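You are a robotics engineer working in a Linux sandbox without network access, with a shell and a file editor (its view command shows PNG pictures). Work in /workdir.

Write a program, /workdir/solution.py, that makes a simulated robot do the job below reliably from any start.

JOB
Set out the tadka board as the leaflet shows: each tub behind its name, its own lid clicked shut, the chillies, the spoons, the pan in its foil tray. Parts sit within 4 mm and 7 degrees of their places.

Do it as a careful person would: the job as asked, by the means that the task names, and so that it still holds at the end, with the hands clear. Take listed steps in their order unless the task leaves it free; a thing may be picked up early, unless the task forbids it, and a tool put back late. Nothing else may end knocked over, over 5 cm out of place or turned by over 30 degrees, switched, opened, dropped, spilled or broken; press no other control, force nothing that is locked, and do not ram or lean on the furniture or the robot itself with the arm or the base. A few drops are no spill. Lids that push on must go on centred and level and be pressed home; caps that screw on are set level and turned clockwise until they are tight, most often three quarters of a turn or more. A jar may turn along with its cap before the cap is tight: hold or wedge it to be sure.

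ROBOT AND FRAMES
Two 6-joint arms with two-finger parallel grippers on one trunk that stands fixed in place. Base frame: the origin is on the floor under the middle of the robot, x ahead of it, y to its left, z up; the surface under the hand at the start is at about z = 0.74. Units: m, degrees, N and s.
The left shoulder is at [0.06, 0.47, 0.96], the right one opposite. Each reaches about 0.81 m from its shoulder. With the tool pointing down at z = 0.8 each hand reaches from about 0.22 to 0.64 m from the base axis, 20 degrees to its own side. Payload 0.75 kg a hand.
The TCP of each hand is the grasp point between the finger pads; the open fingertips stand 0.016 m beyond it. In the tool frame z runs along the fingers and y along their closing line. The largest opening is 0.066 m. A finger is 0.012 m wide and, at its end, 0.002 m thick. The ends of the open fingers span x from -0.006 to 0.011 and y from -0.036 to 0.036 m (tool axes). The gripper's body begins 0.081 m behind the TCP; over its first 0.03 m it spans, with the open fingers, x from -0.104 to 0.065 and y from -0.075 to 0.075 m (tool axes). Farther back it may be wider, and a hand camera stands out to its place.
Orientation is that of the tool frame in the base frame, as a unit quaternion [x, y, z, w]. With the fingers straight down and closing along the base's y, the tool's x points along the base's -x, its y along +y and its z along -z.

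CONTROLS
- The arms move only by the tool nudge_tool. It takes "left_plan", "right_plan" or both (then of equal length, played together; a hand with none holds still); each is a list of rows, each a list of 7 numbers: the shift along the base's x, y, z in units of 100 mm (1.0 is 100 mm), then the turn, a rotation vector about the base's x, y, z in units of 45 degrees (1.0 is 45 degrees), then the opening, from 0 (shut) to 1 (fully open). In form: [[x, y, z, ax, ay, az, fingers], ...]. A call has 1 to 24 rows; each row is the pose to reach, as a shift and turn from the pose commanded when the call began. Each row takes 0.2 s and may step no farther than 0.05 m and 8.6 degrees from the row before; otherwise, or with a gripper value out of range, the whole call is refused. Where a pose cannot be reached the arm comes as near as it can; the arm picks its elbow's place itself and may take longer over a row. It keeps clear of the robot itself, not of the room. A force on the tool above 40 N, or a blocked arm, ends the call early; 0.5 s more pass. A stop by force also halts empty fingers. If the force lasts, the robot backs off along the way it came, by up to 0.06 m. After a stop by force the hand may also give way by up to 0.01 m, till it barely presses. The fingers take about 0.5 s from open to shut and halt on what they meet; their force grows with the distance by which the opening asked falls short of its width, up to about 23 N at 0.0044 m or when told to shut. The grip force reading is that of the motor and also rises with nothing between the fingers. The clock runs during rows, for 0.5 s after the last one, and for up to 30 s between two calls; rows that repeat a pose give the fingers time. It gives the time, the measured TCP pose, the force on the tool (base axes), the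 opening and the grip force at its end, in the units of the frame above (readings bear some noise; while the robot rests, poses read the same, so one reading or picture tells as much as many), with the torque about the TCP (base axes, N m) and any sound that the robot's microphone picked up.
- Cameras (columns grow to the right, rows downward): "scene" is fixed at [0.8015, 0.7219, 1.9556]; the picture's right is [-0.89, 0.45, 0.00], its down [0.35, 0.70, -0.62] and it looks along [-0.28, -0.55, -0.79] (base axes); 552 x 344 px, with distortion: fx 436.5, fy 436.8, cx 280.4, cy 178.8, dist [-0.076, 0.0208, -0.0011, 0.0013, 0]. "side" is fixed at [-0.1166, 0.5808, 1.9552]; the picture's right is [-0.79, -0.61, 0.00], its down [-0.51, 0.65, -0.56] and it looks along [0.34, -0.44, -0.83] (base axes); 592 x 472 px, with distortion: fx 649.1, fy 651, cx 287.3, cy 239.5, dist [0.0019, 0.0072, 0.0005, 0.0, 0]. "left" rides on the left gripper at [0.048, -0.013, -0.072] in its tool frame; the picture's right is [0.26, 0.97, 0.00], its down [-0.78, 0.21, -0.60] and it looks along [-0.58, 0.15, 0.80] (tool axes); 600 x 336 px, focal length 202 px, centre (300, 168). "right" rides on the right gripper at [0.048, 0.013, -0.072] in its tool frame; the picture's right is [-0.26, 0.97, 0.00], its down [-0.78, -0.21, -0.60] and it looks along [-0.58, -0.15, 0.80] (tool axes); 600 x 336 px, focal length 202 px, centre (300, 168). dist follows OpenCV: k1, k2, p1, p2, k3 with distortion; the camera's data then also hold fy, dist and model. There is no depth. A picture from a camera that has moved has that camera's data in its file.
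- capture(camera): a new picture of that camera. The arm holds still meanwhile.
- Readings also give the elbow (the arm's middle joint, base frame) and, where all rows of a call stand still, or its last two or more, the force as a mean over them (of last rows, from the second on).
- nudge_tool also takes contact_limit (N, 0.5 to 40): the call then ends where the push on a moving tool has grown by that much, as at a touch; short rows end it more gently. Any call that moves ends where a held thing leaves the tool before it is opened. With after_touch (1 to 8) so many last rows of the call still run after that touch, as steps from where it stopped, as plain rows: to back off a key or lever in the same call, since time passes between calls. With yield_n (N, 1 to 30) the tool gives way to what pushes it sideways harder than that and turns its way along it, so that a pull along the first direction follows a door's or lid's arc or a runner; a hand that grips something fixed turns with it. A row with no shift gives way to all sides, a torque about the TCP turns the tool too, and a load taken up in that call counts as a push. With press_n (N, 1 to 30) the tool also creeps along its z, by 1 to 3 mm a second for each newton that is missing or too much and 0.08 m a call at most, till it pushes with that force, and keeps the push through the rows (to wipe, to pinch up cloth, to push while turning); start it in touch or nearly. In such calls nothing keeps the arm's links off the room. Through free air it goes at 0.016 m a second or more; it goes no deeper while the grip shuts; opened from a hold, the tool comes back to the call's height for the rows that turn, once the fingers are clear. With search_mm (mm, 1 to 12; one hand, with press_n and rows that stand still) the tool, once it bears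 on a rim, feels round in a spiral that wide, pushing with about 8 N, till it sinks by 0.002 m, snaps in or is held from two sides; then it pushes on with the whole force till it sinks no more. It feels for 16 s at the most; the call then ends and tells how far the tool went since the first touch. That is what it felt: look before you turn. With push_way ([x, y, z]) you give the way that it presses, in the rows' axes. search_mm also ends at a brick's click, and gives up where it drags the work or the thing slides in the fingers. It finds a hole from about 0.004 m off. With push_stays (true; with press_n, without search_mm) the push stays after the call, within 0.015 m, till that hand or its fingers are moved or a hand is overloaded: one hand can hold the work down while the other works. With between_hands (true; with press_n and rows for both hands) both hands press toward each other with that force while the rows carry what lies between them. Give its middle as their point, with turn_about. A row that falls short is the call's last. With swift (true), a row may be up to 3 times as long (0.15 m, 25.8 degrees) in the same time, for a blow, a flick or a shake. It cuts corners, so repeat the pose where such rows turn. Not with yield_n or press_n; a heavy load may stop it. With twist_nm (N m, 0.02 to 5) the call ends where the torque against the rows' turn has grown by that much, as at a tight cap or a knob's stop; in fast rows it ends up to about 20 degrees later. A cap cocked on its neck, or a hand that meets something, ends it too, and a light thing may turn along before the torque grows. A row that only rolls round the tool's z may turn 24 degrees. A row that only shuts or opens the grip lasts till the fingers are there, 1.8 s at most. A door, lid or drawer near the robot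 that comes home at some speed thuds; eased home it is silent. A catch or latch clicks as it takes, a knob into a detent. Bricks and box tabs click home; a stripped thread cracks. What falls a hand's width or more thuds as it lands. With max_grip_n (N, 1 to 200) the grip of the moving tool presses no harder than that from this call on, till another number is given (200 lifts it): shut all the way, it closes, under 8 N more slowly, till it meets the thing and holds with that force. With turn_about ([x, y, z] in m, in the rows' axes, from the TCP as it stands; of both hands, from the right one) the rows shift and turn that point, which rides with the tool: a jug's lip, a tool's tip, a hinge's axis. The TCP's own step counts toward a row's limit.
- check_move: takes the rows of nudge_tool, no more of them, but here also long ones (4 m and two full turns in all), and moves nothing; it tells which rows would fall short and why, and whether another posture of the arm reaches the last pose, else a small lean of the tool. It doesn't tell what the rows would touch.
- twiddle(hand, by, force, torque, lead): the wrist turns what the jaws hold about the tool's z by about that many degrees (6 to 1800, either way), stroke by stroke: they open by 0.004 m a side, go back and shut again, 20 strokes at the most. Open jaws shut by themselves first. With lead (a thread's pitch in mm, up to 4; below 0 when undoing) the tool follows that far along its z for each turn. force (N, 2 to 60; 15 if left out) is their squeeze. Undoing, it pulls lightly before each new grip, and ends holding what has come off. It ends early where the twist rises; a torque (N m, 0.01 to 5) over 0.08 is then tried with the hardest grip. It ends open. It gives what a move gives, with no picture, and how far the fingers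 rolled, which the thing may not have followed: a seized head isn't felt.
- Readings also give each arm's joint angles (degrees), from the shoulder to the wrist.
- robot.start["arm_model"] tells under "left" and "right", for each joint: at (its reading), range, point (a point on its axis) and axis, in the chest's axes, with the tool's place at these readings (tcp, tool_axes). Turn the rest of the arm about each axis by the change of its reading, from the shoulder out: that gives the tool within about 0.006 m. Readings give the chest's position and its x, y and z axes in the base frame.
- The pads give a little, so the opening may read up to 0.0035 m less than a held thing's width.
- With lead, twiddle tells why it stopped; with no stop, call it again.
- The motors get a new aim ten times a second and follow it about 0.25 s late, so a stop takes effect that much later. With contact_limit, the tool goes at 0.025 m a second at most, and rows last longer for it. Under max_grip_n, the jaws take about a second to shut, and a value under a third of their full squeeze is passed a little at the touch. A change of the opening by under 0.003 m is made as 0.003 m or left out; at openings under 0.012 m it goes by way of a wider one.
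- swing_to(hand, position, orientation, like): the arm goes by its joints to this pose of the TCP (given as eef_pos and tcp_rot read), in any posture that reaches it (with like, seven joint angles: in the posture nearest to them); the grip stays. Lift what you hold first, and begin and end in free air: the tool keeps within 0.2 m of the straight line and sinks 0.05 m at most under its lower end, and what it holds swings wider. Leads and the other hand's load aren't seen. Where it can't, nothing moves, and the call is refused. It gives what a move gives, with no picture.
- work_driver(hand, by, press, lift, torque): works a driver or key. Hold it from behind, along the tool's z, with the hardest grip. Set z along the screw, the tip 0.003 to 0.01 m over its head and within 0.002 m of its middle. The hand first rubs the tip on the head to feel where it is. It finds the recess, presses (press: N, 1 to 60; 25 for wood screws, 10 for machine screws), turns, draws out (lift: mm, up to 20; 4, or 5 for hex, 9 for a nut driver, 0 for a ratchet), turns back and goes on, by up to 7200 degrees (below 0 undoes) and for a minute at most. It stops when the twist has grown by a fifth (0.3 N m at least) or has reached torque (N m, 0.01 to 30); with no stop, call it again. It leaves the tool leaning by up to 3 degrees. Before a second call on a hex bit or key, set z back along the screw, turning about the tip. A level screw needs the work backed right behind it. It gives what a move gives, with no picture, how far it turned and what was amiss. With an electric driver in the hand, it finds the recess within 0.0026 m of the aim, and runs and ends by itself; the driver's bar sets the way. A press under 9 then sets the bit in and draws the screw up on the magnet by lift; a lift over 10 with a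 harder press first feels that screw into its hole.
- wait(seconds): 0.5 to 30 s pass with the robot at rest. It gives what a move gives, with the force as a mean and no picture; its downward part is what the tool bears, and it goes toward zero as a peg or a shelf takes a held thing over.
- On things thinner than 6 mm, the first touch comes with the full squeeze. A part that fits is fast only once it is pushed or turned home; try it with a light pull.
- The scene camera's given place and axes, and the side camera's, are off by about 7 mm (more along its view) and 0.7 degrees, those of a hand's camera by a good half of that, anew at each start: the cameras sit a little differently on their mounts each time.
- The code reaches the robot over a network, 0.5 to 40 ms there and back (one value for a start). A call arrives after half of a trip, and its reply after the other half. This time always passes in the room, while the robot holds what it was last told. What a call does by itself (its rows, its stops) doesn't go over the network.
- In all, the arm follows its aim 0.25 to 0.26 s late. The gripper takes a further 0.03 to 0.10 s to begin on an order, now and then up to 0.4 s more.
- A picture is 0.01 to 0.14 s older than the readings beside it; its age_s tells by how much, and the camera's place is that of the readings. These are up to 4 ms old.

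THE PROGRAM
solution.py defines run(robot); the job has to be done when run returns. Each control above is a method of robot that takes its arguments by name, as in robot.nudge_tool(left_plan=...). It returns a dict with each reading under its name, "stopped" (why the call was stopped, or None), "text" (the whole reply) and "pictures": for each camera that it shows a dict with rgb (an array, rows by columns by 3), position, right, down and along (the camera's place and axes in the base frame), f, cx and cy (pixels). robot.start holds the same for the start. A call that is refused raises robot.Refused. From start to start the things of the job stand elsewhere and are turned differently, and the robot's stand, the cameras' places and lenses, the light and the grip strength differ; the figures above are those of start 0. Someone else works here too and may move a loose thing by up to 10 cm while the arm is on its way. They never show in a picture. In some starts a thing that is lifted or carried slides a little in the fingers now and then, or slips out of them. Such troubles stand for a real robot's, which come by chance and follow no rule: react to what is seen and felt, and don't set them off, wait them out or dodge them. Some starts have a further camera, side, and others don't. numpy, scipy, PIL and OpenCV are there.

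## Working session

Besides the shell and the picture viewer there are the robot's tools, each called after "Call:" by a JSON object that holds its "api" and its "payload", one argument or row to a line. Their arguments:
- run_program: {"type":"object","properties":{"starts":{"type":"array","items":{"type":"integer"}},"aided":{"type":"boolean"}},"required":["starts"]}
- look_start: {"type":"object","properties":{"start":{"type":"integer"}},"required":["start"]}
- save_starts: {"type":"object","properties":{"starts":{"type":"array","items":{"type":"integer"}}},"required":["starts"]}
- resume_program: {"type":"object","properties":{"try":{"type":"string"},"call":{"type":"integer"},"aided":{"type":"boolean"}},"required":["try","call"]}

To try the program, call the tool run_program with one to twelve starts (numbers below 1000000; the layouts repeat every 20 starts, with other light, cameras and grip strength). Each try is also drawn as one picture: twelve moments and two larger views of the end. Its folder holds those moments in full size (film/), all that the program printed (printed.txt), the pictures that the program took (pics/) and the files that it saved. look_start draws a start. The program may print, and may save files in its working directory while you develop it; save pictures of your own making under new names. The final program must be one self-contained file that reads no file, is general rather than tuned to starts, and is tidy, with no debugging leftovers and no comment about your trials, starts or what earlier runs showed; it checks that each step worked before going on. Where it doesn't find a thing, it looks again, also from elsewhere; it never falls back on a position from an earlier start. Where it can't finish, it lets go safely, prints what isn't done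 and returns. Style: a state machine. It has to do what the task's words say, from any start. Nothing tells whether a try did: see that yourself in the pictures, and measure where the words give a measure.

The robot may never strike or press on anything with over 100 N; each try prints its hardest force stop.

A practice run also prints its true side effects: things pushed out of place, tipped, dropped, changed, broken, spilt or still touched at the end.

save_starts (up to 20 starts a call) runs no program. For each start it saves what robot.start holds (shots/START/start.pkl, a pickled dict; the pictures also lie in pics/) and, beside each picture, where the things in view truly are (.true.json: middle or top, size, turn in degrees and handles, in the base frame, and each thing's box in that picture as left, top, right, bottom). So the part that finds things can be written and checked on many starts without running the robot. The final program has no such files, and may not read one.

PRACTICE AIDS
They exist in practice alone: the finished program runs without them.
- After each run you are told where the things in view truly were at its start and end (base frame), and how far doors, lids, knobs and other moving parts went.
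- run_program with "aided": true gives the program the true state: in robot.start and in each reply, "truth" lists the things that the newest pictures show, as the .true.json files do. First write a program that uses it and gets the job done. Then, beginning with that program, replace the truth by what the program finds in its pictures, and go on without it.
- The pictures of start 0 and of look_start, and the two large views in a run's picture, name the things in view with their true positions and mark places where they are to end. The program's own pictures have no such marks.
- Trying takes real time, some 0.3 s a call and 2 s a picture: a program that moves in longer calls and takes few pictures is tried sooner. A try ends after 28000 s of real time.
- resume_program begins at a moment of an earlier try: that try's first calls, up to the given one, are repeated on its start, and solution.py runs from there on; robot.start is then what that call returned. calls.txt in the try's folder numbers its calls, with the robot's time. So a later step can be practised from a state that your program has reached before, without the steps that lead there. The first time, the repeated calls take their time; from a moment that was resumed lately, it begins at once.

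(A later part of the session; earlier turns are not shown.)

```bash
cd /workdir && cat src/10_geometry.py src/20_vision.py
```

```text
"""Sets out the tadka board: tubs, lids, chillies, spoons, then the foil tray and the pan.

Everything is found with the hand cameras, which also keep the soft arms calibrated against the
board. The state machine in Job takes one part at a time through find, plan, approach, grasp, carry,
set down, press and check, and goes back as far as needed whenever a step has not worked.
"""
import collections
import enum
import itertools
import math
from dataclasses import dataclass, field

import cv2
import numpy as np
from scipy.ndimage import grey_closing, uniform_filter1d
from scipy.spatial.transform import Rotation

# ----------------------------------------------------------------------------------------------
# Poses are 4 x 4 matrices in the base frame; lengths are in metres and angles in radians.
# ----------------------------------------------------------------------------------------------
MM = 0.001
DEG = math.pi / 180
UP = np.array([0.0, 0.0, 1.0])


def rot_x(a):
    c, s = math.cos(a), math.sin(a)
    return np.array([[1.0, 0, 0], [0, c, -s], [0, s, c]])


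def rot_y(a):
    c, s = math.cos(a), math.sin(a)
    return np.array([[c, 0, s], [0, 1.0, 0], [-s, 0, c]])


def rot_z(a):
    c, s = math.cos(a), math.sin(a)
    return np.array([[c, -s, 0], [s, c, 0], [0, 0, 1.0]])


def from_rotvec(v):
    return cv2.Rodrigues(np.array(v, float))[0]


def to_rotvec(rotation):
    return Rotation.from_matrix(rotation).as_rotvec()


def pose(position=(0, 0, 0), rotation=None):
    matrix = np.eye(4)
    matrix[:3, 3] = position
    if rotation is not None:
        matrix[:3, :3] = rotation
    return matrix


def inverse(matrix):
    return pose(-matrix[:3, :3].T @ matrix[:3, 3], matrix[:3, :3].T)


def apply(matrix, points):
    return np.asarray(points, float) @ matrix[:3, :3].T + matrix[:3, 3]


def shifted(matrix, shift):
    return pose(matrix[:3, 3] + shift, matrix[:3, :3])


def raised(matrices, height):
    return pose(height * UP) @ matrices


def backed(tools, distance):
    return tools @ pose(-distance * UP)


def spun(matrix, angle, centre):
    """The pose turned about the vertical through the centre."""
    return twisted(matrix, np.r_[angle * UP, 0, 0, 0], centre)


def twisted(matrix, twist, centre):
    """The pose turned by twist[:3] about centre and then shifted by twist[3:]."""
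    turn = from_rotvec(twist[:3])
    return pose(turn @ (matrix[:3, 3] - centre) + centre + twist[3:], turn @ matrix[:3, :3])


def twist_between(first, second):
    """The turn and the shift of the origin that lead from one pose to another."""
    return np.r_[to_rotvec(second[:3, :3] @ first[:3, :3].T), second[:3, 3] - first[:3, 3]]


def blend(first, second, share):
    return twisted(first, twist_between(first, second) * share, first[:3, 3])


def yaw_of(matrix):
    return math.atan2(matrix[1, 0] - matrix[0, 1], matrix[0, 0] + matrix[1, 1])


def tilt_of(matrix):
    return math.acos(min(1.0, max(-1.0, matrix[2, 2])))


def levelled(matrix, height):
    return pose([matrix[0, 3], matrix[1, 3], height], rot_z(yaw_of(matrix)))


def wrap(angle):
    return (angle + math.pi) % (2 * math.pi) - math.pi


def norm(vector):
    return float(np.linalg.norm(vector))


def unit(vectors):
    return vectors / (np.linalg.norm(vectors, axis=-1, keepdims=True) + 1e-12)


def bearings(angles):
    """Level unit vectors at these angles from the x axis."""
    return np.stack([np.cos(angles), np.sin(angles), np.zeros_like(angles)], -1)


def tool_rotation(heading, lean):
    """Fingers down, then leaning toward the heading; they close across it, the camera trails."""
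    return rot_z(heading) @ rot_y(math.pi - lean)


# ----------------------------------------------------------------------------------------------
# Kinematics: waist, shoulder, elbow, forearm roll, wrist pitch, wrist roll.
# ----------------------------------------------------------------------------------------------
SIDES = {"left": 1, "right": -1}
UPPER_ARM = np.array([0.0595, 0.0, 0.3])
UPPER_LENGTH = norm(UPPER_ARM)
UPPER_BEND = math.atan2(UPPER_ARM[0], UPPER_ARM[2])
FOREARM = 0.3
WRIST_TO_TCP = 0.1998
JOINT_RANGE = np.array([[-170, -100, 20, -160, 13, -172], [170, 69.7, 170, 160, 125, 172]]) * DEG
SLACK_WEIGHTS = np.array([[2, 2, 1, 1, 1, 1.5], [2, 4, 2, 1, 2, 1.5]])


def shoulder(hand):
    return np.array([0.06, 0.47 * SIDES[hand], 0.96])


def forward(hand, q):
    """The tool's pose and its Jacobian (turn, then shift) at the joint angles q."""
    waist = rot_z(q[0])
    upper = waist @ rot_y(q[1])
    fore = upper @ rot_y(q[2])
    rolled = fore @ rot_z(q[3])
    tool = rolled @ rot_y(q[4]) @ rot_z(q[5])
    root = shoulder(hand)
    elbow = root + upper @ UPPER_ARM
    wrist = elbow + fore[:, 2] * FOREARM
    tcp = wrist + tool[:, 2] * WRIST_TO_TCP
    axes = np.array([waist[:, 2], waist[:, 1], waist[:, 1], fore[:, 2], rolled[:, 1], tool[:, 2]])
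    levers = tcp - np.array([root, root, elbow, wrist, wrist, wrist])
    return pose(tcp, tool), np.vstack([axes.T, np.cross(axes, levers).T])


def joints_for(hand, tools):
    """The elbow-up joint angles for tool poses; out of reach the elbow angle falls below its bend."""
    x, y, z = np.moveaxis(tools[..., :3, 3] - tools[..., :3, 2] * WRIST_TO_TCP - shoulder(hand), -1, 0)
    cosine = (x * x + y * y + z * z - UPPER_LENGTH ** 2 - FOREARM ** 2) / (2 * UPPER_LENGTH * FOREARM)
    bend = np.arccos(np.clip(cosine, -1, 1))
    upper = np.arctan2(np.hypot(x, y), z) - np.arctan2(FOREARM * np.sin(bend), UPPER_LENGTH + FOREARM * np.cos(bend))
    waist = np.arctan2(y, x)
    c, s, down, out = (value[..., None] for value in (np.cos(waist), np.sin(waist),
                                                      np.cos(upper + bend), np.sin(upper + bend)))
    radial = c * tools[..., 0, :3] + s * tools[..., 1, :3]
    sideways = c * tools[..., 1, :3] - s * tools[..., 0, :3]
    under, along = down * radial - out * tools[..., 2, :3], out * radial + down * tools[..., 2, :3]
    return np.stack([waist, upper - UPPER_BEND, bend + UPPER_BEND - np.maximum(0, cosine - 1),
                     np.arctan2(sideways[..., 2], under[..., 2]), np.arccos(np.clip(along[..., 2], -1, 1)),
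                     np.arctan2(along[..., 1], -along[..., 0])], -1)


def slack(joints):
    """How far the joints are from their stops, from the stretched arm and from the straight wrist."""
    return np.minimum((joints - JOINT_RANGE[0]) * SLACK_WEIGHTS[0], (JOINT_RANGE[1] - joints) * SLACK_WEIGHTS[1]).min(-1)


# ----------------------------------------------------------------------------------------------
# Seeing: the known outline of a thing is fitted to the edges in the hand cameras' pictures.
# ----------------------------------------------------------------------------------------------
@dataclass(frozen=True)
class Paint:
    """The mix of colour channels that rises into a thing, its hues, its saturations and a clear step."""
    channel: tuple = (0.0, 0.6, 0.4)
    hue: tuple = (-180, 180)
    saturation: tuple = (0.0, 1.0)
    contrast: float = 0.12


PLAIN = Paint()
PALE = Paint(saturation=(0.0, 0.2), contrast=0.04)
PAINTS = {"yellow": Paint((0.0, 0.7, -0.7), (37, 60), (0.45, 1.0)),
          "green": Paint((-0.7, 0.7, 0.0), (85, 185), (0.18, 1.0)),
          "red": Paint((0.7, -0.7, 0.0), (-20, 13), (0.4, 1.0)),
          "blue": Paint((-0.7, 0.0, 0.7), (200, 265), (0.2, 1.0)),
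          "black": Paint((-0.3, -0.4, -0.3), saturation=(0.0, 0.22)),
          "white": Paint((0.0, 0.4, 0.6), saturation=(0.0, 0.14)),
          "maroon": Paint((0.2, -0.6, -0.2), (-30, 12), (0.15, 0.8))}
RISES, FALLS, EITHER = 1.0, -1.0, 0.0


class Outline:
    """Sample points of edges, each with its direction, its inner side and how the channel steps there."""

    def __init__(self, paint=PLAIN, rows=None):
        self.paint = paint
        self.rows = np.zeros((0, 10)) if rows is None else rows

    points = property(lambda self: self.rows[:, 0:3])
    along = property(lambda self: self.rows[:, 3:6])
    inward = property(lambda self: self.rows[:, 6:9])
    step = property(lambda self: self.rows[:, 9])

    def __len__(self):
        return len(self.rows)

    def __getitem__(self, selection):
        return Outline(self.paint, self.rows[selection])

    def thinned(self, count):
        return self[np.unique(np.linspace(0, len(self) - 1, min(count, len(self))).astype(int))]

    def add(self, points, along, inward, step=EITHER):
        columns = [np.broadcast_to(column, np.shape(points)) for column in (points, along, inward)]
        self.rows = np.vstack([self.rows, np.column_stack([*columns, np.full(len(points), step)])])
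        return self

    def line(self, start, end, inward, count, step=EITHER):
        start, end = np.array(start, float), np.array(end, float)
        shares = 0.04 + 0.92 * (np.arange(count)[:, None] + 0.5) / count
        return self.add(start + shares * (end - start), unit(end - start), inward, step)

    def rectangle(self, x0, x1, y0, y1, z, spacing, step=EITHER):
        across, deep = max(2, round((x1 - x0) / spacing)), max(2, round((y1 - y0) / spacing))
        self.line((x0, y0, z), (x1, y0, z), (0, 1, 0), across, step)
        self.line((x0, y1, z), (x1, y1, z), (0, -1, 0), across, step)
        self.line((x0, y0, z), (x0, y1, z), (1, 0, 0), deep, step)
        return self.line((x1, y0, z), (x1, y1, z), (-1, 0, 0), deep, step)

    def arc(self, centre, radius, count, step=EITHER, middle=0.0, span=2 * math.pi):
        outward = bearings(middle + span * ((np.arange(count) + 0.5) / count - 0.5))
        return self.add(np.array(centre) + radius * outward, np.cross(UP, outward), -outward, step)

    def silhouette(self, clouds, eye, spacing, step=EITHER):
        """Adds the contour, as seen from the eye, of a body made of these convex clouds of points."""
        sight = unit(np.vstack(clouds).mean(0) - eye)
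        sideways = unit(np.cross(sight, (0.48, 0.6, 0.64)))
        axes = np.array([sideways, np.cross(sight, sideways), sight]).T

        def flatten(points):
            local = (points - eye) @ axes
            return local[:, :2] / np.maximum(local[:, 2:], 0.01)

        rings = [cloud[cv2.convexHull(flatten(cloud).astype(np.float32), returnPoints=False)[:, 0]]
                 for cloud in clouds]
        for ring in rings:
            sides = np.roll(ring, -1, 0) - ring
            lengths = np.linalg.norm(np.cross(sides, unit(ring - eye)), axis=1) + 1e-9
            ends = np.cumsum(lengths)
            marks = np.arange(0.5 * spacing, ends[-1], spacing)
            side = np.searchsorted(ends, marks)
            points = ring[side] + sides[side] * (1 - (ends[side] - marks) / lengths[side])[:, None]
            keep = np.ones(len(points), bool)
            for other in (flatten(other) for other in rings if other is not ring):
                edges, offsets = np.roll(other, -1, 0) - other, flatten(points)[:, None] - other
                keep &= (edges[:, 0] * offsets[..., 1] - edges[:, 1] * offsets[..., 0]).min(1) < 0
            self.add(points[keep], unit(sides[side][keep]), unit(ring.mean(0) - points[keep]), step)
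        return self

    def placed(self, matrix):
        turn = matrix[:3, :3].T
        return Outline(self.paint, np.column_stack([apply(matrix, self.points), self.along @ turn,
                                                    self.inward @ turn, self.step]))


class Solid:
    """A box or an upright cylinder that stands on the origin of its pose."""

    def __init__(self, place, size, round_=False):
        self.place, self.size, self.round = place, size, round_
        self.half = np.array(size, float) / 2
        self.local = shifted(inverse(place), [0, 0, -self.half[2]])

    def placed(self, matrix):
        return Solid(matrix @ self.place, self.size, self.round)

    def distance(self, points):
        """How far each point lies outside (below 0: inside)."""
        p = np.abs(apply(self.local, points))
        if self.round:
            gaps = np.stack([np.hypot(p[..., 0], p[..., 1]) - self.half[0], p[..., 2] - self.half[2]], -1)
        else:
            gaps = p - self.half
        return np.linalg.norm(np.maximum(gaps, 0), axis=-1) + np.minimum(gaps.max(-1), 0)

    def hides(self, eye, points, margin):
        """Which points lie behind the solid, grown by margin, as seen from the eye."""
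        origin, half = apply(self.local, eye), self.half + margin
        rays = apply(self.local, points) - origin + 1e-9
        low, high = (-half - origin) / rays, (half - origin) / rays
        enter, leave = np.minimum(low, high), np.maximum(low, high)
        if self.round:
            square = (rays[:, :2] ** 2).sum(1)
            closest = -(rays[:, :2] @ origin[:2]) / square
            chord = closest ** 2 - (origin[:2] @ origin[:2] - half[0] ** 2) / square
            chord = np.sign(chord) * np.sqrt(np.abs(chord))
            enter[:, :2], leave[:, :2] = (closest - chord)[:, None], (closest + chord)[:, None]
        enter, leave = enter.max(1), leave.min(1)
        return (enter < leave) & (enter < 1) & (leave > 0)


class View:
    """A picture with the camera's pose. Its colour cast is taken from the dark grey fingers."""

    def __init__(self, picture, camera, hand=None, q=None):
        self.camera, self.hand, self.q = camera, hand, q
        self.rgb = picture["rgb"].astype(np.float32)
        self.smooth = cv2.GaussianBlur(self.rgb, (0, 0), 0.7)
        colours = self.smooth[::3, ::3].reshape(-1, 3) + 4
        dark = colours[np.argsort(colours.max(1))[:len(colours) // 5]]
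        grey = np.median(dark / dark.mean(1, keepdims=True), 0)
        self.hsv = cv2.cvtColor((self.smooth + 4) / grey, cv2.COLOR_RGB2HSV)
        self.focal = float(picture["f"])
        self.centre = np.array([picture["cx"], picture["cy"]], float) - 0.5
        self.free = np.zeros(self.rgb.shape[:2], np.uint8)
        self.free[2:-2, 2:-2] = 1

    @property
    def eye(self):
        return self.camera[:3, 3]

    def project(self, points):
        local = (np.asarray(points) - self.eye) @ self.camera[:3, :3]
        depth = np.maximum(local[..., 2:], 0.002)
        return np.clip(local[..., :2] / depth * self.focal + self.centre, -8000, 8000)

    @staticmethod
    def sample(image, pixels, how=cv2.INTER_LINEAR, border=cv2.BORDER_REPLICATE):
        flat = pixels.reshape(-1, 2).astype(np.float32)
        grid = np.vstack([flat, np.zeros((256 - len(flat) % 256, 2), np.float32)]).reshape(-1, 256, 2)
        values = cv2.remap(image, grid, None, how, borderMode=border).reshape(-1, *image.shape[2:])
        return values[:len(flat)].reshape(pixels.shape[:-1] + image.shape[2:])

    def shows(self, pixels):
        return self.sample(self.free, pixels, cv2.INTER_NEAREST, cv2.BORDER_CONSTANT) > 0

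    def cover(self, points, margin=3):
        """Leaves out the part of the picture that the hull of these points takes up."""
        hull = cv2.convexHull(np.rint(self.project(points)).astype(np.int32))
        cv2.fillConvexPoly(self.free, hull, 0)
        cv2.polylines(self.free, [hull], True, 0, 2 * margin + 1)

    def painted(self, paint, pixels=None):
        """Which pixels have the paint's colour."""
        hsv = self.hsv if pixels is None else self.sample(self.hsv, pixels, cv2.INTER_NEAREST)
        hue, saturation = (hsv[..., 0] - paint.hue[0]) % 360, hsv[..., 1]
        return ((hue <= paint.hue[1] - paint.hue[0]) & (saturation >= paint.saturation[0])
                & (saturation <= paint.saturation[1]))

    def slopes(self, paint, blur):
        """The steps of the paint's channel to the right and downward, softened for a coarse search."""
        level = cv2.GaussianBlur(np.log(self.rgb + 14) @ np.float32(paint.channel), (0, 0), blur)
        size = 2 * round(1.5 * blur) + 1
        near = cv2.dilate(self.painted(paint).astype(np.uint8), np.ones((size, size), np.uint8)) & self.free
        down, right = np.gradient(level)
        return np.dstack([right, down]) * (near * np.float32(2.5 * blur / paint.contrast))[..., None]

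    def normals(self, outline):
        """Where the edge points appear, and the direction across each edge toward its inside."""
        pixels = self.project(outline.points)
        along = unit(self.project(outline.points + 1e-4 * outline.along) - pixels)
        across = np.c_[along[:, 1], -along[:, 0]]
        inward = self.project(outline.points + 1e-4 * outline.inward) - pixels
        return pixels, across * np.where((across * inward).sum(1) < 0, -1, 1)[:, None]

    def sees(self, points, solids=(), margin=1.5 * MM):
        keep = self.shows(self.project(points)) & ((points - self.eye) @ self.camera[:3, 2] > 0.02)
        for solid in solids:
            keep &= ~solid.hides(self.eye, points, margin)
        return keep


def agreement(slopes, across, step):
    """From 0 to 1, how well coarse slopes answer edges with these normals and steps."""
    rise = slopes[..., 0] * across[..., 0] + slopes[..., 1] * across[..., 1]
    skew = slopes[..., 0] * across[..., 1] - slopes[..., 1] * across[..., 0]
    rise = np.maximum(np.where(step == EITHER, np.abs(rise), rise * np.float32(step)) - np.abs(skew), 0)
    return rise / (rise + 1)


def peaks_of(scores, count):
    """The flat indices of the highest local maxima of a grid of scores."""
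    peaks = np.flatnonzero(scores >= cv2.dilate(scores, np.ones((5, 5), np.uint8)))
    return peaks[np.argsort(-scores.ravel()[peaks])[:count]]


def best_shifts(view, outline, reach, count):
    """The shifts of the outline's image, up to reach pixels, that lay it best on edges."""
    outline = outline.thinned(160)
    pixels, across = view.normals(outline)
    stride = 1 if reach <= 10 else 2
    steps = np.arange(-(reach // stride), reach // stride + 1) * stride
    shifts = np.stack(np.meshgrid(steps, steps), -1)
    slopes = view.sample(view.slopes(outline.paint, 1.3), shifts[:, :, None] + pixels,
                         cv2.INTER_NEAREST, cv2.BORDER_CONSTANT)
    scores = agreement(slopes, across, outline.step).sum(-1) * (1 - 0.1 * (shifts ** 2).sum(-1) / reach ** 2)
    return shifts.reshape(-1, 2)[peaks_of(scores, count)]


def find_edges(view, outline, reach):
    """For each edge point, how far across its edge the picture's edge lies (nan if there is none)."""
    pixels, across = view.normals(outline)
    steps = np.arange(-math.ceil(reach) - 2, math.ceil(reach) + 2.1, 0.5)
    places = pixels[:, None] + steps[:, None] * across[:, None]
    colours = view.sample(view.smooth, places)
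    rises, levels = colours[:, 2:] - colours[:, :-2], 0.5 * (colours[:, 2:] + colours[:, :-2]) + 14
    response = (rises / levels) @ outline.paint.channel * view.shows(places[:, 1:-1])
    signs = np.where(outline.step[:, None] == EITHER, np.sign(response), outline.step[:, None])
    response, steps = response * signs, steps[1:-1]
    here = response[:, 2:-2]
    score = np.tanh(0.6 * here / outline.paint.contrast) * np.exp(-0.5 * (steps[2:-2] / (0.7 * reach)) ** 2)
    score *= (here >= response[:, 3:-1]) & (here > response[:, 1:-3]) & (here > 0.3 * outline.paint.contrast)

    # The edge's exact place is taken from the plain slope: the relative one leans to the darker side.
    rows, best = np.arange(len(outline)), score.argmax(1) + 2
    weights = signs[rows, best, None] * outline.paint.channel / levels[rows, best]
    window = np.einsum("nkc,nc->nk", rises[rows[:, None], best[:, None] + np.arange(-2, 3)], weights)
    top = window[:, 1:4].argmax(1) + 1
    before, here, after = (window[rows, top + k] for k in (-1, 0, 1))
    offset = np.clip(0.25 * (before - after) / np.minimum(before - 2 * here + after, -1e-6), -0.4, 0.4)
    return np.where(score.max(1) > 0, steps[best + top - 2] + offset, np.nan), across


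def edge_jacobian(view, points, across, centre):
    """How a twist about the centre moves the points' images along the given directions."""
    local = (points - view.eye) @ view.camera[:3, :3]
    slant = -(across * local[:, :2]).sum(1) / local[:, 2]
    gradient = (np.c_[across, slant] * view.focal / local[:, 2:]) @ view.camera[:3, :3].T
    return np.c_[np.cross(points - centre, gradient), gradient]


@dataclass
class Fit:
    """A fitted pose, how many edge points were in sight and matched, and the spread of its twist."""
    place: np.ndarray
    centre: np.ndarray
    seen: int = 0
    matched: int = 0
    painted: float = 0.0
    covariance: np.ndarray = field(default_factory=lambda: np.eye(6))

    @property
    def share(self):
        return self.matched / max(1, self.seen)

    @property
    def merit(self):
        return self.matched * self.share


def spread(turn, shift):
    """A covariance of a twist from its standard deviations."""
    return np.diag(np.r_[np.broadcast_to(turn, 3), np.broadcast_to(shift, 3)] ** 2 + 1e-14)


def fit_outline(views, shape, guess, prior, centre=None, search=0, solids=(), tries=1):
    """Fits a thing's pose; shape(eye) is its outline in its own frame. Searches in the first view."""
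    centre = guess[:3, 3] if centre is None else centre
    information = np.linalg.inv(prior)

    def in_sight(view, place):
        outline = shape(apply(inverse(place), view.eye)).placed(place)
        return outline[view.sees(outline.points, solids)]

    def refine(twist, reaches):
        for reach in reaches:
            offsets, jacobians, colours = [], [], []
            for view in views:
                outline = in_sight(view, twisted(guess, twist, centre))
                offset, across = find_edges(view, outline, reach)
                offsets.append(offset)
                jacobians.append(edge_jacobian(view, outline.points, across, centre + twist[3:]))
                colours.append(view.painted(outline.paint, view.project(outline.points) + 2.5 * across))
            offsets = np.concatenate(offsets)
            seen, found = len(offsets), np.isfinite(offsets)
            if seen < 8:
                return Fit(guess, centre)
            offsets, jacobian = offsets[found], np.vstack(jacobians)[found]
            step, scale = np.zeros(6), max(0.4, reach / 4)
            for _ in range(4):
                weighted = jacobian.T / (1 + ((offsets - jacobian @ step) / scale) ** 2) / (4 * scale ** 2)
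                normal = weighted @ jacobian + information
                step = np.linalg.solve(normal, weighted @ offsets - information @ twist)
            twist = twist + step
        leeway = np.maximum(0.9, 0.7 * MM * np.linalg.norm(jacobian[:, 3:], axis=1))
        matched = int((np.abs(offsets - jacobian @ step) < leeway).sum())
        return Fit(twisted(guess, twist, centre), centre + twist[3:], seen, matched,
                   np.concatenate(colours).mean(), np.linalg.inv(normal))

    outline = in_sight(views[0], guess)
    if search == 0 or len(outline) < 8:
        return refine(np.zeros(6), (4, 3, 2.5, 2))
    points = np.repeat(outline.thinned(20).points, 2, 0)
    directions = np.tile(np.eye(2), (len(points) // 2, 1))
    jacobian = edge_jacobian(views[0], points, directions, centre)
    gain = np.linalg.solve(jacobian.T @ jacobian / 25 + information, jacobian.T @ directions / 25)
    reaches = (7, 5, 4, 3, 2, 2) if search > 12 else (4, 3, 2.5, 2, 2)
    fits = [refine(gain @ shift, reaches) for shift in best_shifts(views[0], outline, search, tries)]
    return max(fits, key=lambda fit: fit.merit)


def sweep(view, slopes, outline, origins, yaws):
    """The summed agreement of the outline set at each origin and yaw, and how much of it is in sight."""
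    axes = view.camera[:3, :3]
    cos, sin = (np.float32(f(yaws))[:, None] for f in (np.cos, np.sin))

    def turned(vectors):
        parts = (vectors * (1, 1, 0), np.cross(UP, vectors), vectors * UP)
        level, quarter, upright = (np.float32(part @ axes).T[:, None] for part in parts)
        return level * cos + quarter * sin + upright

    x, y, z = turned(outline.points) + np.float32((origins - view.eye) @ axes).T[:, :, None]
    z = np.maximum(z, 0.002)
    x, y = x / z, y / z
    (ax, ay, az), (ix, iy, iz) = turned(outline.along), turned(outline.inward)
    across = np.stack([ay - y * az, x * az - ax], -1)
    side = np.sign(across[..., 0] * (ix - x * iz) + across[..., 1] * (iy - y * iz))
    across *= (side / (np.hypot(across[..., 0], across[..., 1]) + 1e-6))[..., None]
    pixels = np.clip(np.stack([x, y], -1) * view.focal + np.float32(view.centre), -8000, 8000)
    found = view.sample(slopes, pixels, cv2.INTER_NEAREST, cv2.BORDER_CONSTANT)
    return agreement(found, across, outline.step).mean(1), view.shows(pixels).mean(1)
```

```bash
cd /workdir && cat src/24_gripper.py src/25_board.py src/26_things.py
```

```text
# ----------------------------------------------------------------------------------------------
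# The gripper, in the tool's frame. A finger's points are given for the shut finger on the +y side.
# ----------------------------------------------------------------------------------------------
FULL_OPENING = 0.066
FINGERTIP = np.array([0.0042, 0.0, 0.0155])
CAMERA = np.array([0.048, 0.0, -0.072])
FINGER_EDGES = np.array([[14.7, 14.4, -14], [8.9, 0.1, 16.3], [-0.4, -0.65, 14.3], [-18.05, 4.2, -35]]) * MM
KNUCKLE = [[17.8, 4, -30], [17.8, 22, -30]]
FINGER_PIECES = [np.array(piece) * MM for piece in (
    [[8.9, -0.8, 16.3], [8.9, 0.7, 16.3], [-0.4, -0.7, 14.3], [-0.4, 0.7, 14.3], *KNUCKLE,
     *itertools.product((-25.7, 21.2), (6.2, 24), (-55,))],
    [[19.2 + 9.3 * math.cos(a), y, -49.8 + 9.3 * math.sin(a)]
     for a in np.arange(12) * math.pi / 6 for y in (4.7, 25)] + KNUCKLE,
    list(itertools.product((-20, 21.2), (6.2, 24.3), (-53, -77))))]


def on_fingers(points, width):
    """The points as they lie on either finger at this opening."""
    return [(points + [0, width / 2, 0]) * [1, side, 1] for side in (1, -1)]


def lattice(xs, ys, zs):
    """All points with these coordinates, given in mm."""
    return np.array(list(itertools.product(xs, ys, zs))) * MM


def gripper_points(width):
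    """Points all over the gripper, and the room that each needs round it."""
    sections = []
    for depth in (0, 4, 9, 15, 22, 30, 39, 50, 62, 75):
        xs = np.linspace(-0.4 - 0.36 * depth, 8.9 + (0.19 if depth < 50 else 0.28) * depth, 3 + depth // 20)
        sections.append(lattice(xs, (0.1 * depth - 0.7, min(25, 0.8 + 0.46 * depth)), [16.3 - depth]))
        sections[-1][:, 2] -= (8.9 * MM - sections[-1][:, 0]) * 0.21 * (depth == 0)
    points = np.vstack([*on_fingers(np.vstack(sections), width),
                        lattice((-20, 0, 20), np.linspace(-75, 75, 9), (-73, -98)),
                        lattice((35, 50, 65), (-28, -9, 9, 28), (-68, -92)),
                        lattice((-110, -83, -55), np.linspace(-45, 45, 5), (-92, -140)),
                        lattice((-35, 0, 35), (-35, 0, 35), (-130, -170, -210))])
    return points, 1 * MM + 0.08 * (FINGERTIP[2] - points[:, 2])


def pinch(point, heading, lean, depth=0.0):
    """The tool's pose with the point between its fingers, this deep behind their tips."""
    rotation = tool_rotation(heading, lean)
    return pose(point - rotation @ (FINGERTIP - depth * UP), rotation)


def finger_outline(width):
    outline = Outline(Paint(contrast=0.25))
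    for side, (outer, front, back, inner) in zip((1, -1), on_fingers(FINGER_EDGES, width)):
        outline.line(outer, front, (-1, 0, 0), 25, FALLS)
        outline.line(front, back, (0, side, -1), 6, FALLS)
        outline.line(back, inner, (1, side, 0), 30, FALLS)
    return outline


def cover_fingers(view, tool, width):
    for piece in FINGER_PIECES:
        for points in on_fingers(piece, width):
            view.cover(apply(tool, points))


def fit_fingers(pictures, mount):
    """Fits the open fingers to what stays dark in all the pictures. Gives that view and the fit."""
    brightest = np.max([picture["rgb"].max(2) for picture in pictures], 0)
    backlit = np.maximum(brightest, 1.6 * np.percentile(brightest, 25) + 10)
    view, outline = View({**pictures[0], "rgb": np.dstack([backlit] * 3)}, mount), finger_outline(FULL_OPENING)
    fits = [fit_outline([view], lambda eye: outline, pose(mount[:3, 2] * depth * MM), spread(1 * DEG, 6 * MM),
                        view.eye, search=40, tries=2) for depth in (-14, -5, 5, 14)]
    return view, max(fits, key=lambda fit: fit.merit)


# ----------------------------------------------------------------------------------------------
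# The board. Its frame lies in the middle of its top face, x to its right and y to its back.
# ----------------------------------------------------------------------------------------------
TABLE = 0.74
MAT_TOP = 0.749
BOARD_TOP = 0.766
WELLS = {"yellow": (0.038, 0.092), "green": (0.110, 0.092), "red": (0.038, 0.012),
         "black": (0.110, 0.012), "white": (0.038, -0.068), "blue": (0.110, -0.068)}
SPICES = {"yellow": "ghee", "green": "hing", "red": "cumin",
          "black": "mustard", "white": "garlic", "blue": "turmeric"}
WELL_RADIUS = 0.0224
HOLE_DEPTH = 0.0138
RECESS, RECESS_RADIUS = (-0.073, -0.060), 0.063
GROOVES, GROOVE_Y = (-0.113, -0.073, -0.033), 0.052
TRAY_TOP, TRAY_FLOOR = 0.0062, 0.002
SLOTS, SLOT_Y = (-0.1191, -0.0711, -0.0311), 0.114
RAIL_TOP, SLOT_FLOOR = 0.036, 0.002
RAIL = Solid(pose([-0.0731, 0.1139, 0]), (0.1244, 0.0219, RAIL_TOP))


def make_board_outline():
    outline = Outline().rectangle(-0.145, 0.145, -0.13, 0.13, 0, 7 * MM)
    for x, y in WELLS.values():
        outline.arc((x, y, 0), WELL_RADIUS, 30, FALLS)
        outline.rectangle(x - 0.0282, x + 0.0282, y - 0.04, y - 0.0267, 0, 4.5 * MM, RISES)
    outline.arc((*RECESS, 0), RECESS_RADIUS, 60, FALLS)
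    outline.rectangle(-0.1354, -0.0108, 0.011, 0.093, TRAY_TOP, 6 * MM, RISES)
    for x in GROOVES:
        outline.rectangle(x - 0.013, x + 0.0128, GROOVE_Y - 0.0352, GROOVE_Y + 0.0352, TRAY_TOP, 6 * MM, FALLS)
    outline.rectangle(-0.1353, -0.0109, 0.103, 0.1248, RAIL_TOP, 4 * MM)
    for x in SLOTS:
        outline.rectangle(x - 0.0073, x + 0.0073, SLOT_Y - 0.0019, SLOT_Y + 0.0019, RAIL_TOP, 2.4 * MM, FALLS)
    return outline


BOARD_OUTLINE = make_board_outline()


def board_shape(eye):
    return BOARD_OUTLINE[~RAIL.hides(eye, BOARD_OUTLINE.points, -0.3 * MM)]


# ----------------------------------------------------------------------------------------------
# The things. Each has its frame in the middle of its foot, with z up as it stands in its place.
# ----------------------------------------------------------------------------------------------
ALL_ROUND = range(0, 360, 15)
LEANS = (-30, -15, 0, 10, 20, 30, 40)


def rings(*profile, count=48):
    """The cloud of a round body, from pairs of radius and height in mm."""
    around = bearings(np.arange(count) * 2 * math.pi / count)
    return np.vstack([(radius * around + height * UP) * MM for radius, height in profile])


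def pod(*stations):
    """A cloud of oval rings across x, from their x, y, half width and half height in mm."""
    angles = np.arange(16) * math.pi / 8
    return np.vstack([np.c_[np.full(16, x), y + wide * np.cos(angles), 6 + high * np.sin(angles)]
                      for x, y, wide, high in stations]) * MM


def solid_round(cloud):
    """The upright cylinder or the box that holds the cloud."""
    low, high = cloud.min(0), cloud.max(0)
    upright = low[2] == 0 and np.hypot(cloud[:, 0], cloud[:, 1]).max() < high[0] + 0.1 * MM
    return Solid(pose((low + high) / 2 * (1, 1, 0) + low * UP), high - low, upright)


@dataclass
class Grasp:
    """The tool's pose in a thing's frame, and how little that way of taking it is liked."""
    tool: np.ndarray
    cost: float = 0.0


def pinches(point, headings, leans=LEANS, best_lean=15, depth=0.0, cost=0.0):
    """Grasps of a point; lengths are in mm and angles in degrees."""
    return [Grasp(pinch(np.array(point) * MM, heading * DEG, lean * DEG, depth * MM),
                  cost + ((lean - best_lean) / 50) ** 2) for heading in headings for lean in leans]


@dataclass
class Rest:
    """A way to lie: the pose over a point of the support, the yaws to try, and the likely supports."""
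    attitude: np.ndarray
    yaws: int
    heights: tuple = (MAT_TOP, TABLE, BOARD_TOP)
    period: float = 2 * math.pi
    hidden: float = -1.0


class Thing:
    """Something to be seen and kept clear of. `place` is its pose, or None while that is unknown."""
    clouds = ()                                 # its convex pieces
    paint, step, spacing = PLAIN, EITHER, 3 * MM
    rests = (Rest(np.eye(4), 1),)
    typical_eye = UP                            # whence its outline is typical
    grain = 4 * MM                              # the step of a search for it
    leeway = spread([0, 0, 8 * DEG], [4 * MM, 4 * MM, 1.5 * MM])
    least_share = 0.5
    grasps = ()

    def __init__(self, name):
        self.tools = np.array([grasp.tool for grasp in self.grasps])
        self.liking = np.exp([-grasp.cost for grasp in self.grasps])
        self.name, self.place, self.last_seen = name, None, None
        self.body = [solid_round(cloud) for cloud in self.clouds]
        self.points = np.vstack(self.clouds)
        low, high = self.points.min(0), self.points.max(0)
        self.middle, self.reach = (low + high) / 2, norm(high - low) / 2

    @property
    def centre(self):
        return apply(self.place, self.middle)

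    def shape(self, eye):
        return Outline(self.paint).silhouette(self.clouds, eye, self.spacing, self.step)

    def accepts(self, fit):
        return fit.matched > self.least_share * (fit.seen + 10) and fit.painted > 0.35

    def solids(self):
        return [] if self.place is None else [solid.placed(self.place) for solid in self.body]

    def lose(self):
        if self.place is not None:
            self.place, self.last_seen = None, self.centre


class Board(Thing):
    """It is taken by the walls between its holes and its edges."""
    clouds = (lattice((-145, 145), (-130, 130), (-26, 0)), lattice((-135.4, -10.8), (11, 93), (0, 6.2)),
              lattice((-135.3, -10.9), (103, 124.8), (0, 36)))
    rests = (Rest(np.eye(4), 60, (BOARD_TOP,)),)
    grain = 10 * MM
    leeway = spread([3 * DEG, 3 * DEG, 5 * DEG], 10 * MM)
    least_share = 0.6
    grasps = [grasp for point, heading in (((-140.5, -60, -7), 90), ((-73, -126.5, -7), 0),
                                           *(((138.7, y, -7), 90) for y in (-68, 12, 92)),
                                           *(((x, 122.2, -7), 0) for x in (38, 110)))
              for grasp in pinches(point, (heading, heading + 180))]
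    gape = 30 * MM

    def shape(self, eye):
        return board_shape(eye)


class Mat(Thing):
    clouds = (lattice((-160, 160), (-125, 125), (0, 9)),)
    rests = (Rest(np.eye(4), 120, (TABLE,), math.pi),)

    def shape(self, eye):
        return Outline(PALE).rectangle(-0.16, 0.16, -0.125, 0.125, 9 * MM, 8 * MM)


class Holder(Thing):
    clouds = (lattice((-75, 75), (-13, 13), (0, 36)),)
    rests = (Rest(np.eye(4), 60, (MAT_TOP, TABLE), math.pi),)

    def shape(self, eye):
        outline = Outline(PALE).rectangle(-0.075, 0.075, -0.013, 0.013, 36 * MM, self.spacing)
        foot = Outline().rectangle(-0.075, 0.075, -0.013, 0.013, 0, self.spacing)
        facing = ((foot.points - eye) * foot.inward).sum(1) > 0.01
        return outline.add(foot.points[facing], foot.along[facing], foot.inward[facing])


class Part(Thing):
    """A thing that goes on the board: `goal` is its place in the board's frame, `base` what it needs there."""
    girth, gape, squeeze = 0.0, 0.0, 12.0       # its width in the grip, the opening round it, the force
    socket = HOLE_DEPTH                         # how deep it goes into its place
    drop = -2 * MM                              # how far above its place the hand aims to let go
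    any_yaw = large = False
    tolerance = 2.6 * MM

    def __init__(self, name, goal, base=None):
        super().__init__(name)
        self.goal, self.base = goal, base
        self.load = self.points[::1 + len(self.points) // 70]
        self.done = False

    def miss(self, board):
        """How far it is from its goal: sideways, upward and by turn."""
        twist = twist_between(self.goal, inverse(board) @ self.place)
        return norm(twist[3:5]), twist[5], tilt_of(self.place) if self.any_yaw else norm(twist[:3])

    def sits(self, board, strict):
        sideways, upward, turn = self.miss(board)
        return (sideways < (self.tolerance if strict else 3.9 * MM) and abs(upward) < 4 * MM
                and turn < (4.5 if strict else 6.8) * DEG)


class RoundPart(Part):
    typical_eye = np.array([0.13, 0.0, 0.2])
    leeway = spread(0, [4 * MM, 4 * MM, 1.5 * MM])
    any_yaw = True


class Tub(RoundPart):
    """Its label faces -y. `doubt` tells by how much the label's bearing may be off."""
    clouds = (rings((18.6, 0), (20.1, 0.7), (20.75, 2.3), (20.75, 47.7)),)
    step = RISES
    least_share = 0.42
    grasps = [grasp for heading in ALL_ROUND
              for grasp in pinches((0, 0, 31), [heading], LEANS, 25, 6, wrap((heading - 90) * DEG) ** 2 / 6)]
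    girth, gape, squeeze = 41 * MM, 52 * MM, 12.0
    any_yaw = False
    tolerance = 3.5 * MM

    def __init__(self, colour):
        super().__init__(f"{SPICES[colour]} tub", pose((*WELLS[colour], -HOLE_DEPTH)))
        self.colour, self.paint = colour, PAINTS[colour]
        self.votes, self.doubt = np.zeros(360), math.pi

    def lose(self):
        super().lose()
        self.votes, self.doubt = np.zeros(360), math.pi

    def read_label(self, place, views, solids):
        """The place turned about its axis so that the label lies as seen now and, less so, before."""
        half, clear = {"white": (51, 0.3), "black": (57, 1.2)}.get(self.colour, (57, 0.6))
        outward = bearings(np.arange(360) * DEG - math.pi / 2)
        heights = np.array([11, 14.5, 37, 40.5, 20, 22, 24, 26, 28, 30, 32]) * MM
        wall = apply(place, 20.75 * MM * outward[:, None] + heights[:, None] * UP)
        votes = 0.15 * self.votes
        for view in views:
            sight = view.eye - wall[:, 7]
            facing = (unit(sight) * (outward @ place[:3, :3].T)).sum(1)
            seen = view.sees(wall.reshape(-1, 3), solids, 0.0).reshape(360, -1)
            levels = np.log(view.sample(view.rgb, view.project(wall)) + 14) @ self.paint.channel
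            bare = np.where(seen[:, :4], levels[:, :4], -np.inf).reshape(360, 2, 2).max(2)
            bare = np.where(np.isfinite(bare), bare, np.inf).min(1)
            usable = (facing > 0.3) & seen[:, 5:-1].all(1) & np.isfinite(bare)
            marks = np.clip((bare - np.where(seen[:, 4:], levels[:, 4:], 9).min(1)) / clear, 0, 1) * usable
            marks = grey_closing(marks, 13, mode="wrap")
            votes += (marks - 0.5) * usable * facing * (0.1 / norm(sight[0])) ** 2
        scores = uniform_filter1d(votes, 2 * half + 1, mode="wrap") * (2 * half + 1)
        near = np.flatnonzero(scores > scores.max() - 0.15) * DEG
        offsets = wrap(near - scores.argmax() * DEG)
        turn = scores.argmax() * DEG + (offsets.max() + offsets.min()) / 2
        self.doubt = max(np.ptp(offsets) / 2, 0 if scores.max() > 0.5 else 30 * DEG)
        self.votes = np.roll(votes, -round(turn / DEG))
        return place @ pose(rotation=rot_z(turn))


class Lid(RoundPart):
    HEIGHT = 12.8 * MM
    SEAT = 38.3 * MM
    clouds = (rings((23.7, 0), (23.7, 11.6), (23.3, 12.4), (22.5, 12.8)),)
    step, spacing = RISES, 2.5 * MM
    grasps = pinches((0, 0, 5.5), ALL_ROUND)
    girth, gape, squeeze = 46.5 * MM, 58 * MM, 12.0
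    socket, drop = 9.5 * MM, -1 * MM
    tolerance = 3.8 * MM

    def __init__(self, tub):
        super().__init__(f"{tub.colour} lid", raised(tub.goal, self.SEAT), tub)
        self.paint = tub.paint


class Chilli(Part):
    """Its tip points along +x."""
    clouds = (pod((-29.5, 3.4, 1.8, 1.7), (-28, 3.1, 5, 3.8), (-19, 1.1, 7.3, 4.8)),
              pod((-21, 1.2, 6.7, 4.5), (-12, 0.2, 9.6, 5.2), (-6, -0.5, 8.1, 5.2), (-1, -0.7, 5.8, 5)),
              pod((-3, -0.7, 5.8, 5), (8, -0.2, 8, 5), (18, 0.9, 5.3, 4.1), (30, 2.8, 0.9, 0.4)))
    paint, step, spacing = PAINTS["maroon"], RISES, 2.2 * MM
    rests = (Rest(np.eye(4), 24),)
    grasps = pinches((-10, 0, 5), (0, 180))
    girth, gape, squeeze = 18.2 * MM, 30 * MM, 4.0
    socket, drop = TRAY_TOP - TRAY_FLOOR, 1.5 * MM

    def __init__(self, name, groove):
        super().__init__(name, pose((groove, GROOVE_Y, TRAY_FLOOR), rot_z(math.pi / 2)))


class Spoon(Part):
    """Its hollow faces -y. It is taken by the edges of its handle."""
    spacing = 2.2 * MM
    typical_eye = np.array([0.0, -1.0, 0.1])
    leeway = spread([1.5 * DEG, 1.5 * DEG, 5 * DEG], [4 * MM, 4 * MM, 1.5 * MM])
    grasps = (pinches((0, 0, 53), [90], (30, 37, 45, 55, 65), 35, 4)
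              + pinches((0, 0, 66), [90], (30, 37, 45, 55, 65, 80, 95, 110, 125), 35, 4, 0.15))
    girth, gape, squeeze = 10 * MM, 24 * MM, 30.0
    socket, drop = RAIL_TOP - SLOT_FLOOR, -1 * MM
    tolerance = 3.5 * MM

    def __init__(self, name, slot, length, radius, depth):
        self.bowl = pose((0, -0.7 * MM, (length - radius) * MM), rot_x(-math.pi / 2))
        self.radius = radius * MM
        cap = rings(*[(radius * math.cos(a), depth * math.sin(a)) for a in np.arange(5) * 21 * DEG], count=24)
        handle = [lattice((-half, half), (-1, 1), [z])
                  for half, z in ((5.8, 0), (6, 33), (4.2, length - 2 * radius + 1))]
        self.clouds = (np.vstack(handle), apply(self.bowl, cap))
        standing = Rest(pose((0, 0, 4 * MM), rot_z(math.pi)), 6, (MAT_TOP,), math.pi, hidden=36 * MM)
        face_up = pose((0, 0, 1 * MM), rot_x(math.atan2(depth - 1.7, length - radius) - math.pi / 2))
        face_down = pose((0, 0, 1.7 * MM), rot_z(math.pi) @ rot_x(math.pi / 2))
        self.rests = (standing, *(Rest(shifted(attitude, [0, -self.bowl[2, 3], 0]), 48)
                                  for attitude in (face_up, face_down)))
        super().__init__(name, pose((slot, SLOT_Y, SLOT_FLOOR)))

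    def shape(self, eye):
        count = round(5 * self.radius / self.spacing) if eye[1] < 0 else 0
        hollow = Outline(Paint(contrast=0.08)).arc((0, 0, 0), self.radius, count, FALLS).placed(self.bowl)
        return hollow.silhouette(self.clouds, eye, self.spacing)

    def miss(self, board):
        """Its turn about the handle is left to the slot."""
        sideways, upward, turn = super().miss(board)
        return sideways, upward, tilt_of(self.place) if turn < 20 * DEG else turn


class Foil(RoundPart):
    """It is taken by its wall, gently."""
    clouds = (rings((60.5, 0), (60.5, 27)),)
    grasps = [Grasp(spun(grasp.tool, turn * DEG, np.zeros(3)), grasp.cost)
              for turn in ALL_ROUND for grasp in pinches((60, 0, 18.5), (-90, 90))]
    girth, gape, squeeze = 2.5 * MM, 14 * MM, 4.0
    large = True
    tolerance = 3.3 * MM

    def __init__(self):
        super().__init__("foil tray", pose((*RECESS, -HOLE_DEPTH)))

    def shape(self, eye):
        outline = Outline(PALE).arc((0, 0, 27.5 * MM), 60.6 * MM, 96)
        toward = math.atan2(eye[1], eye[0])
        outline.arc((0, 0, 1.5 * MM), 59.6 * MM, 30, middle=toward + math.pi, span=2.4)
        if math.hypot(eye[0], eye[1]) > 0.08:
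            outline.arc((0, 0, 0), 59.6 * MM, 16, middle=toward, span=1.3)
        return outline


class Pan(Part):
    """Its handle points along +x."""
    clouds = (rings((47, 0), (53, 8), (53, 37)),
              np.vstack([lattice((70, 146), (-8.2, 8.2), (31, 43)), lattice((70, 146), (-10.2, 10.2), (33, 41))]))
    rests = (Rest(np.eye(4), 36),)
    grain = 6 * MM
    grasps = pinches((80, 0, 35), (0, 180), depth=3)
    girth, gape, squeeze = 21.5 * MM, 36 * MM, 30.0
    socket = 27 * MM
    large = True
    tolerance = 2.3 * MM

    def __init__(self, foil):
        super().__init__("pan", raised(foil.goal, 1 * MM) @ pose(rotation=rot_z(-math.pi / 2)), foil)

    def shape(self, eye):
        rim = Outline().arc((0, 0, 36.7 * MM), 50.4 * MM, 90, FALLS)
        return rim.silhouette(self.clouds[1:], eye, self.spacing, FALLS)
```

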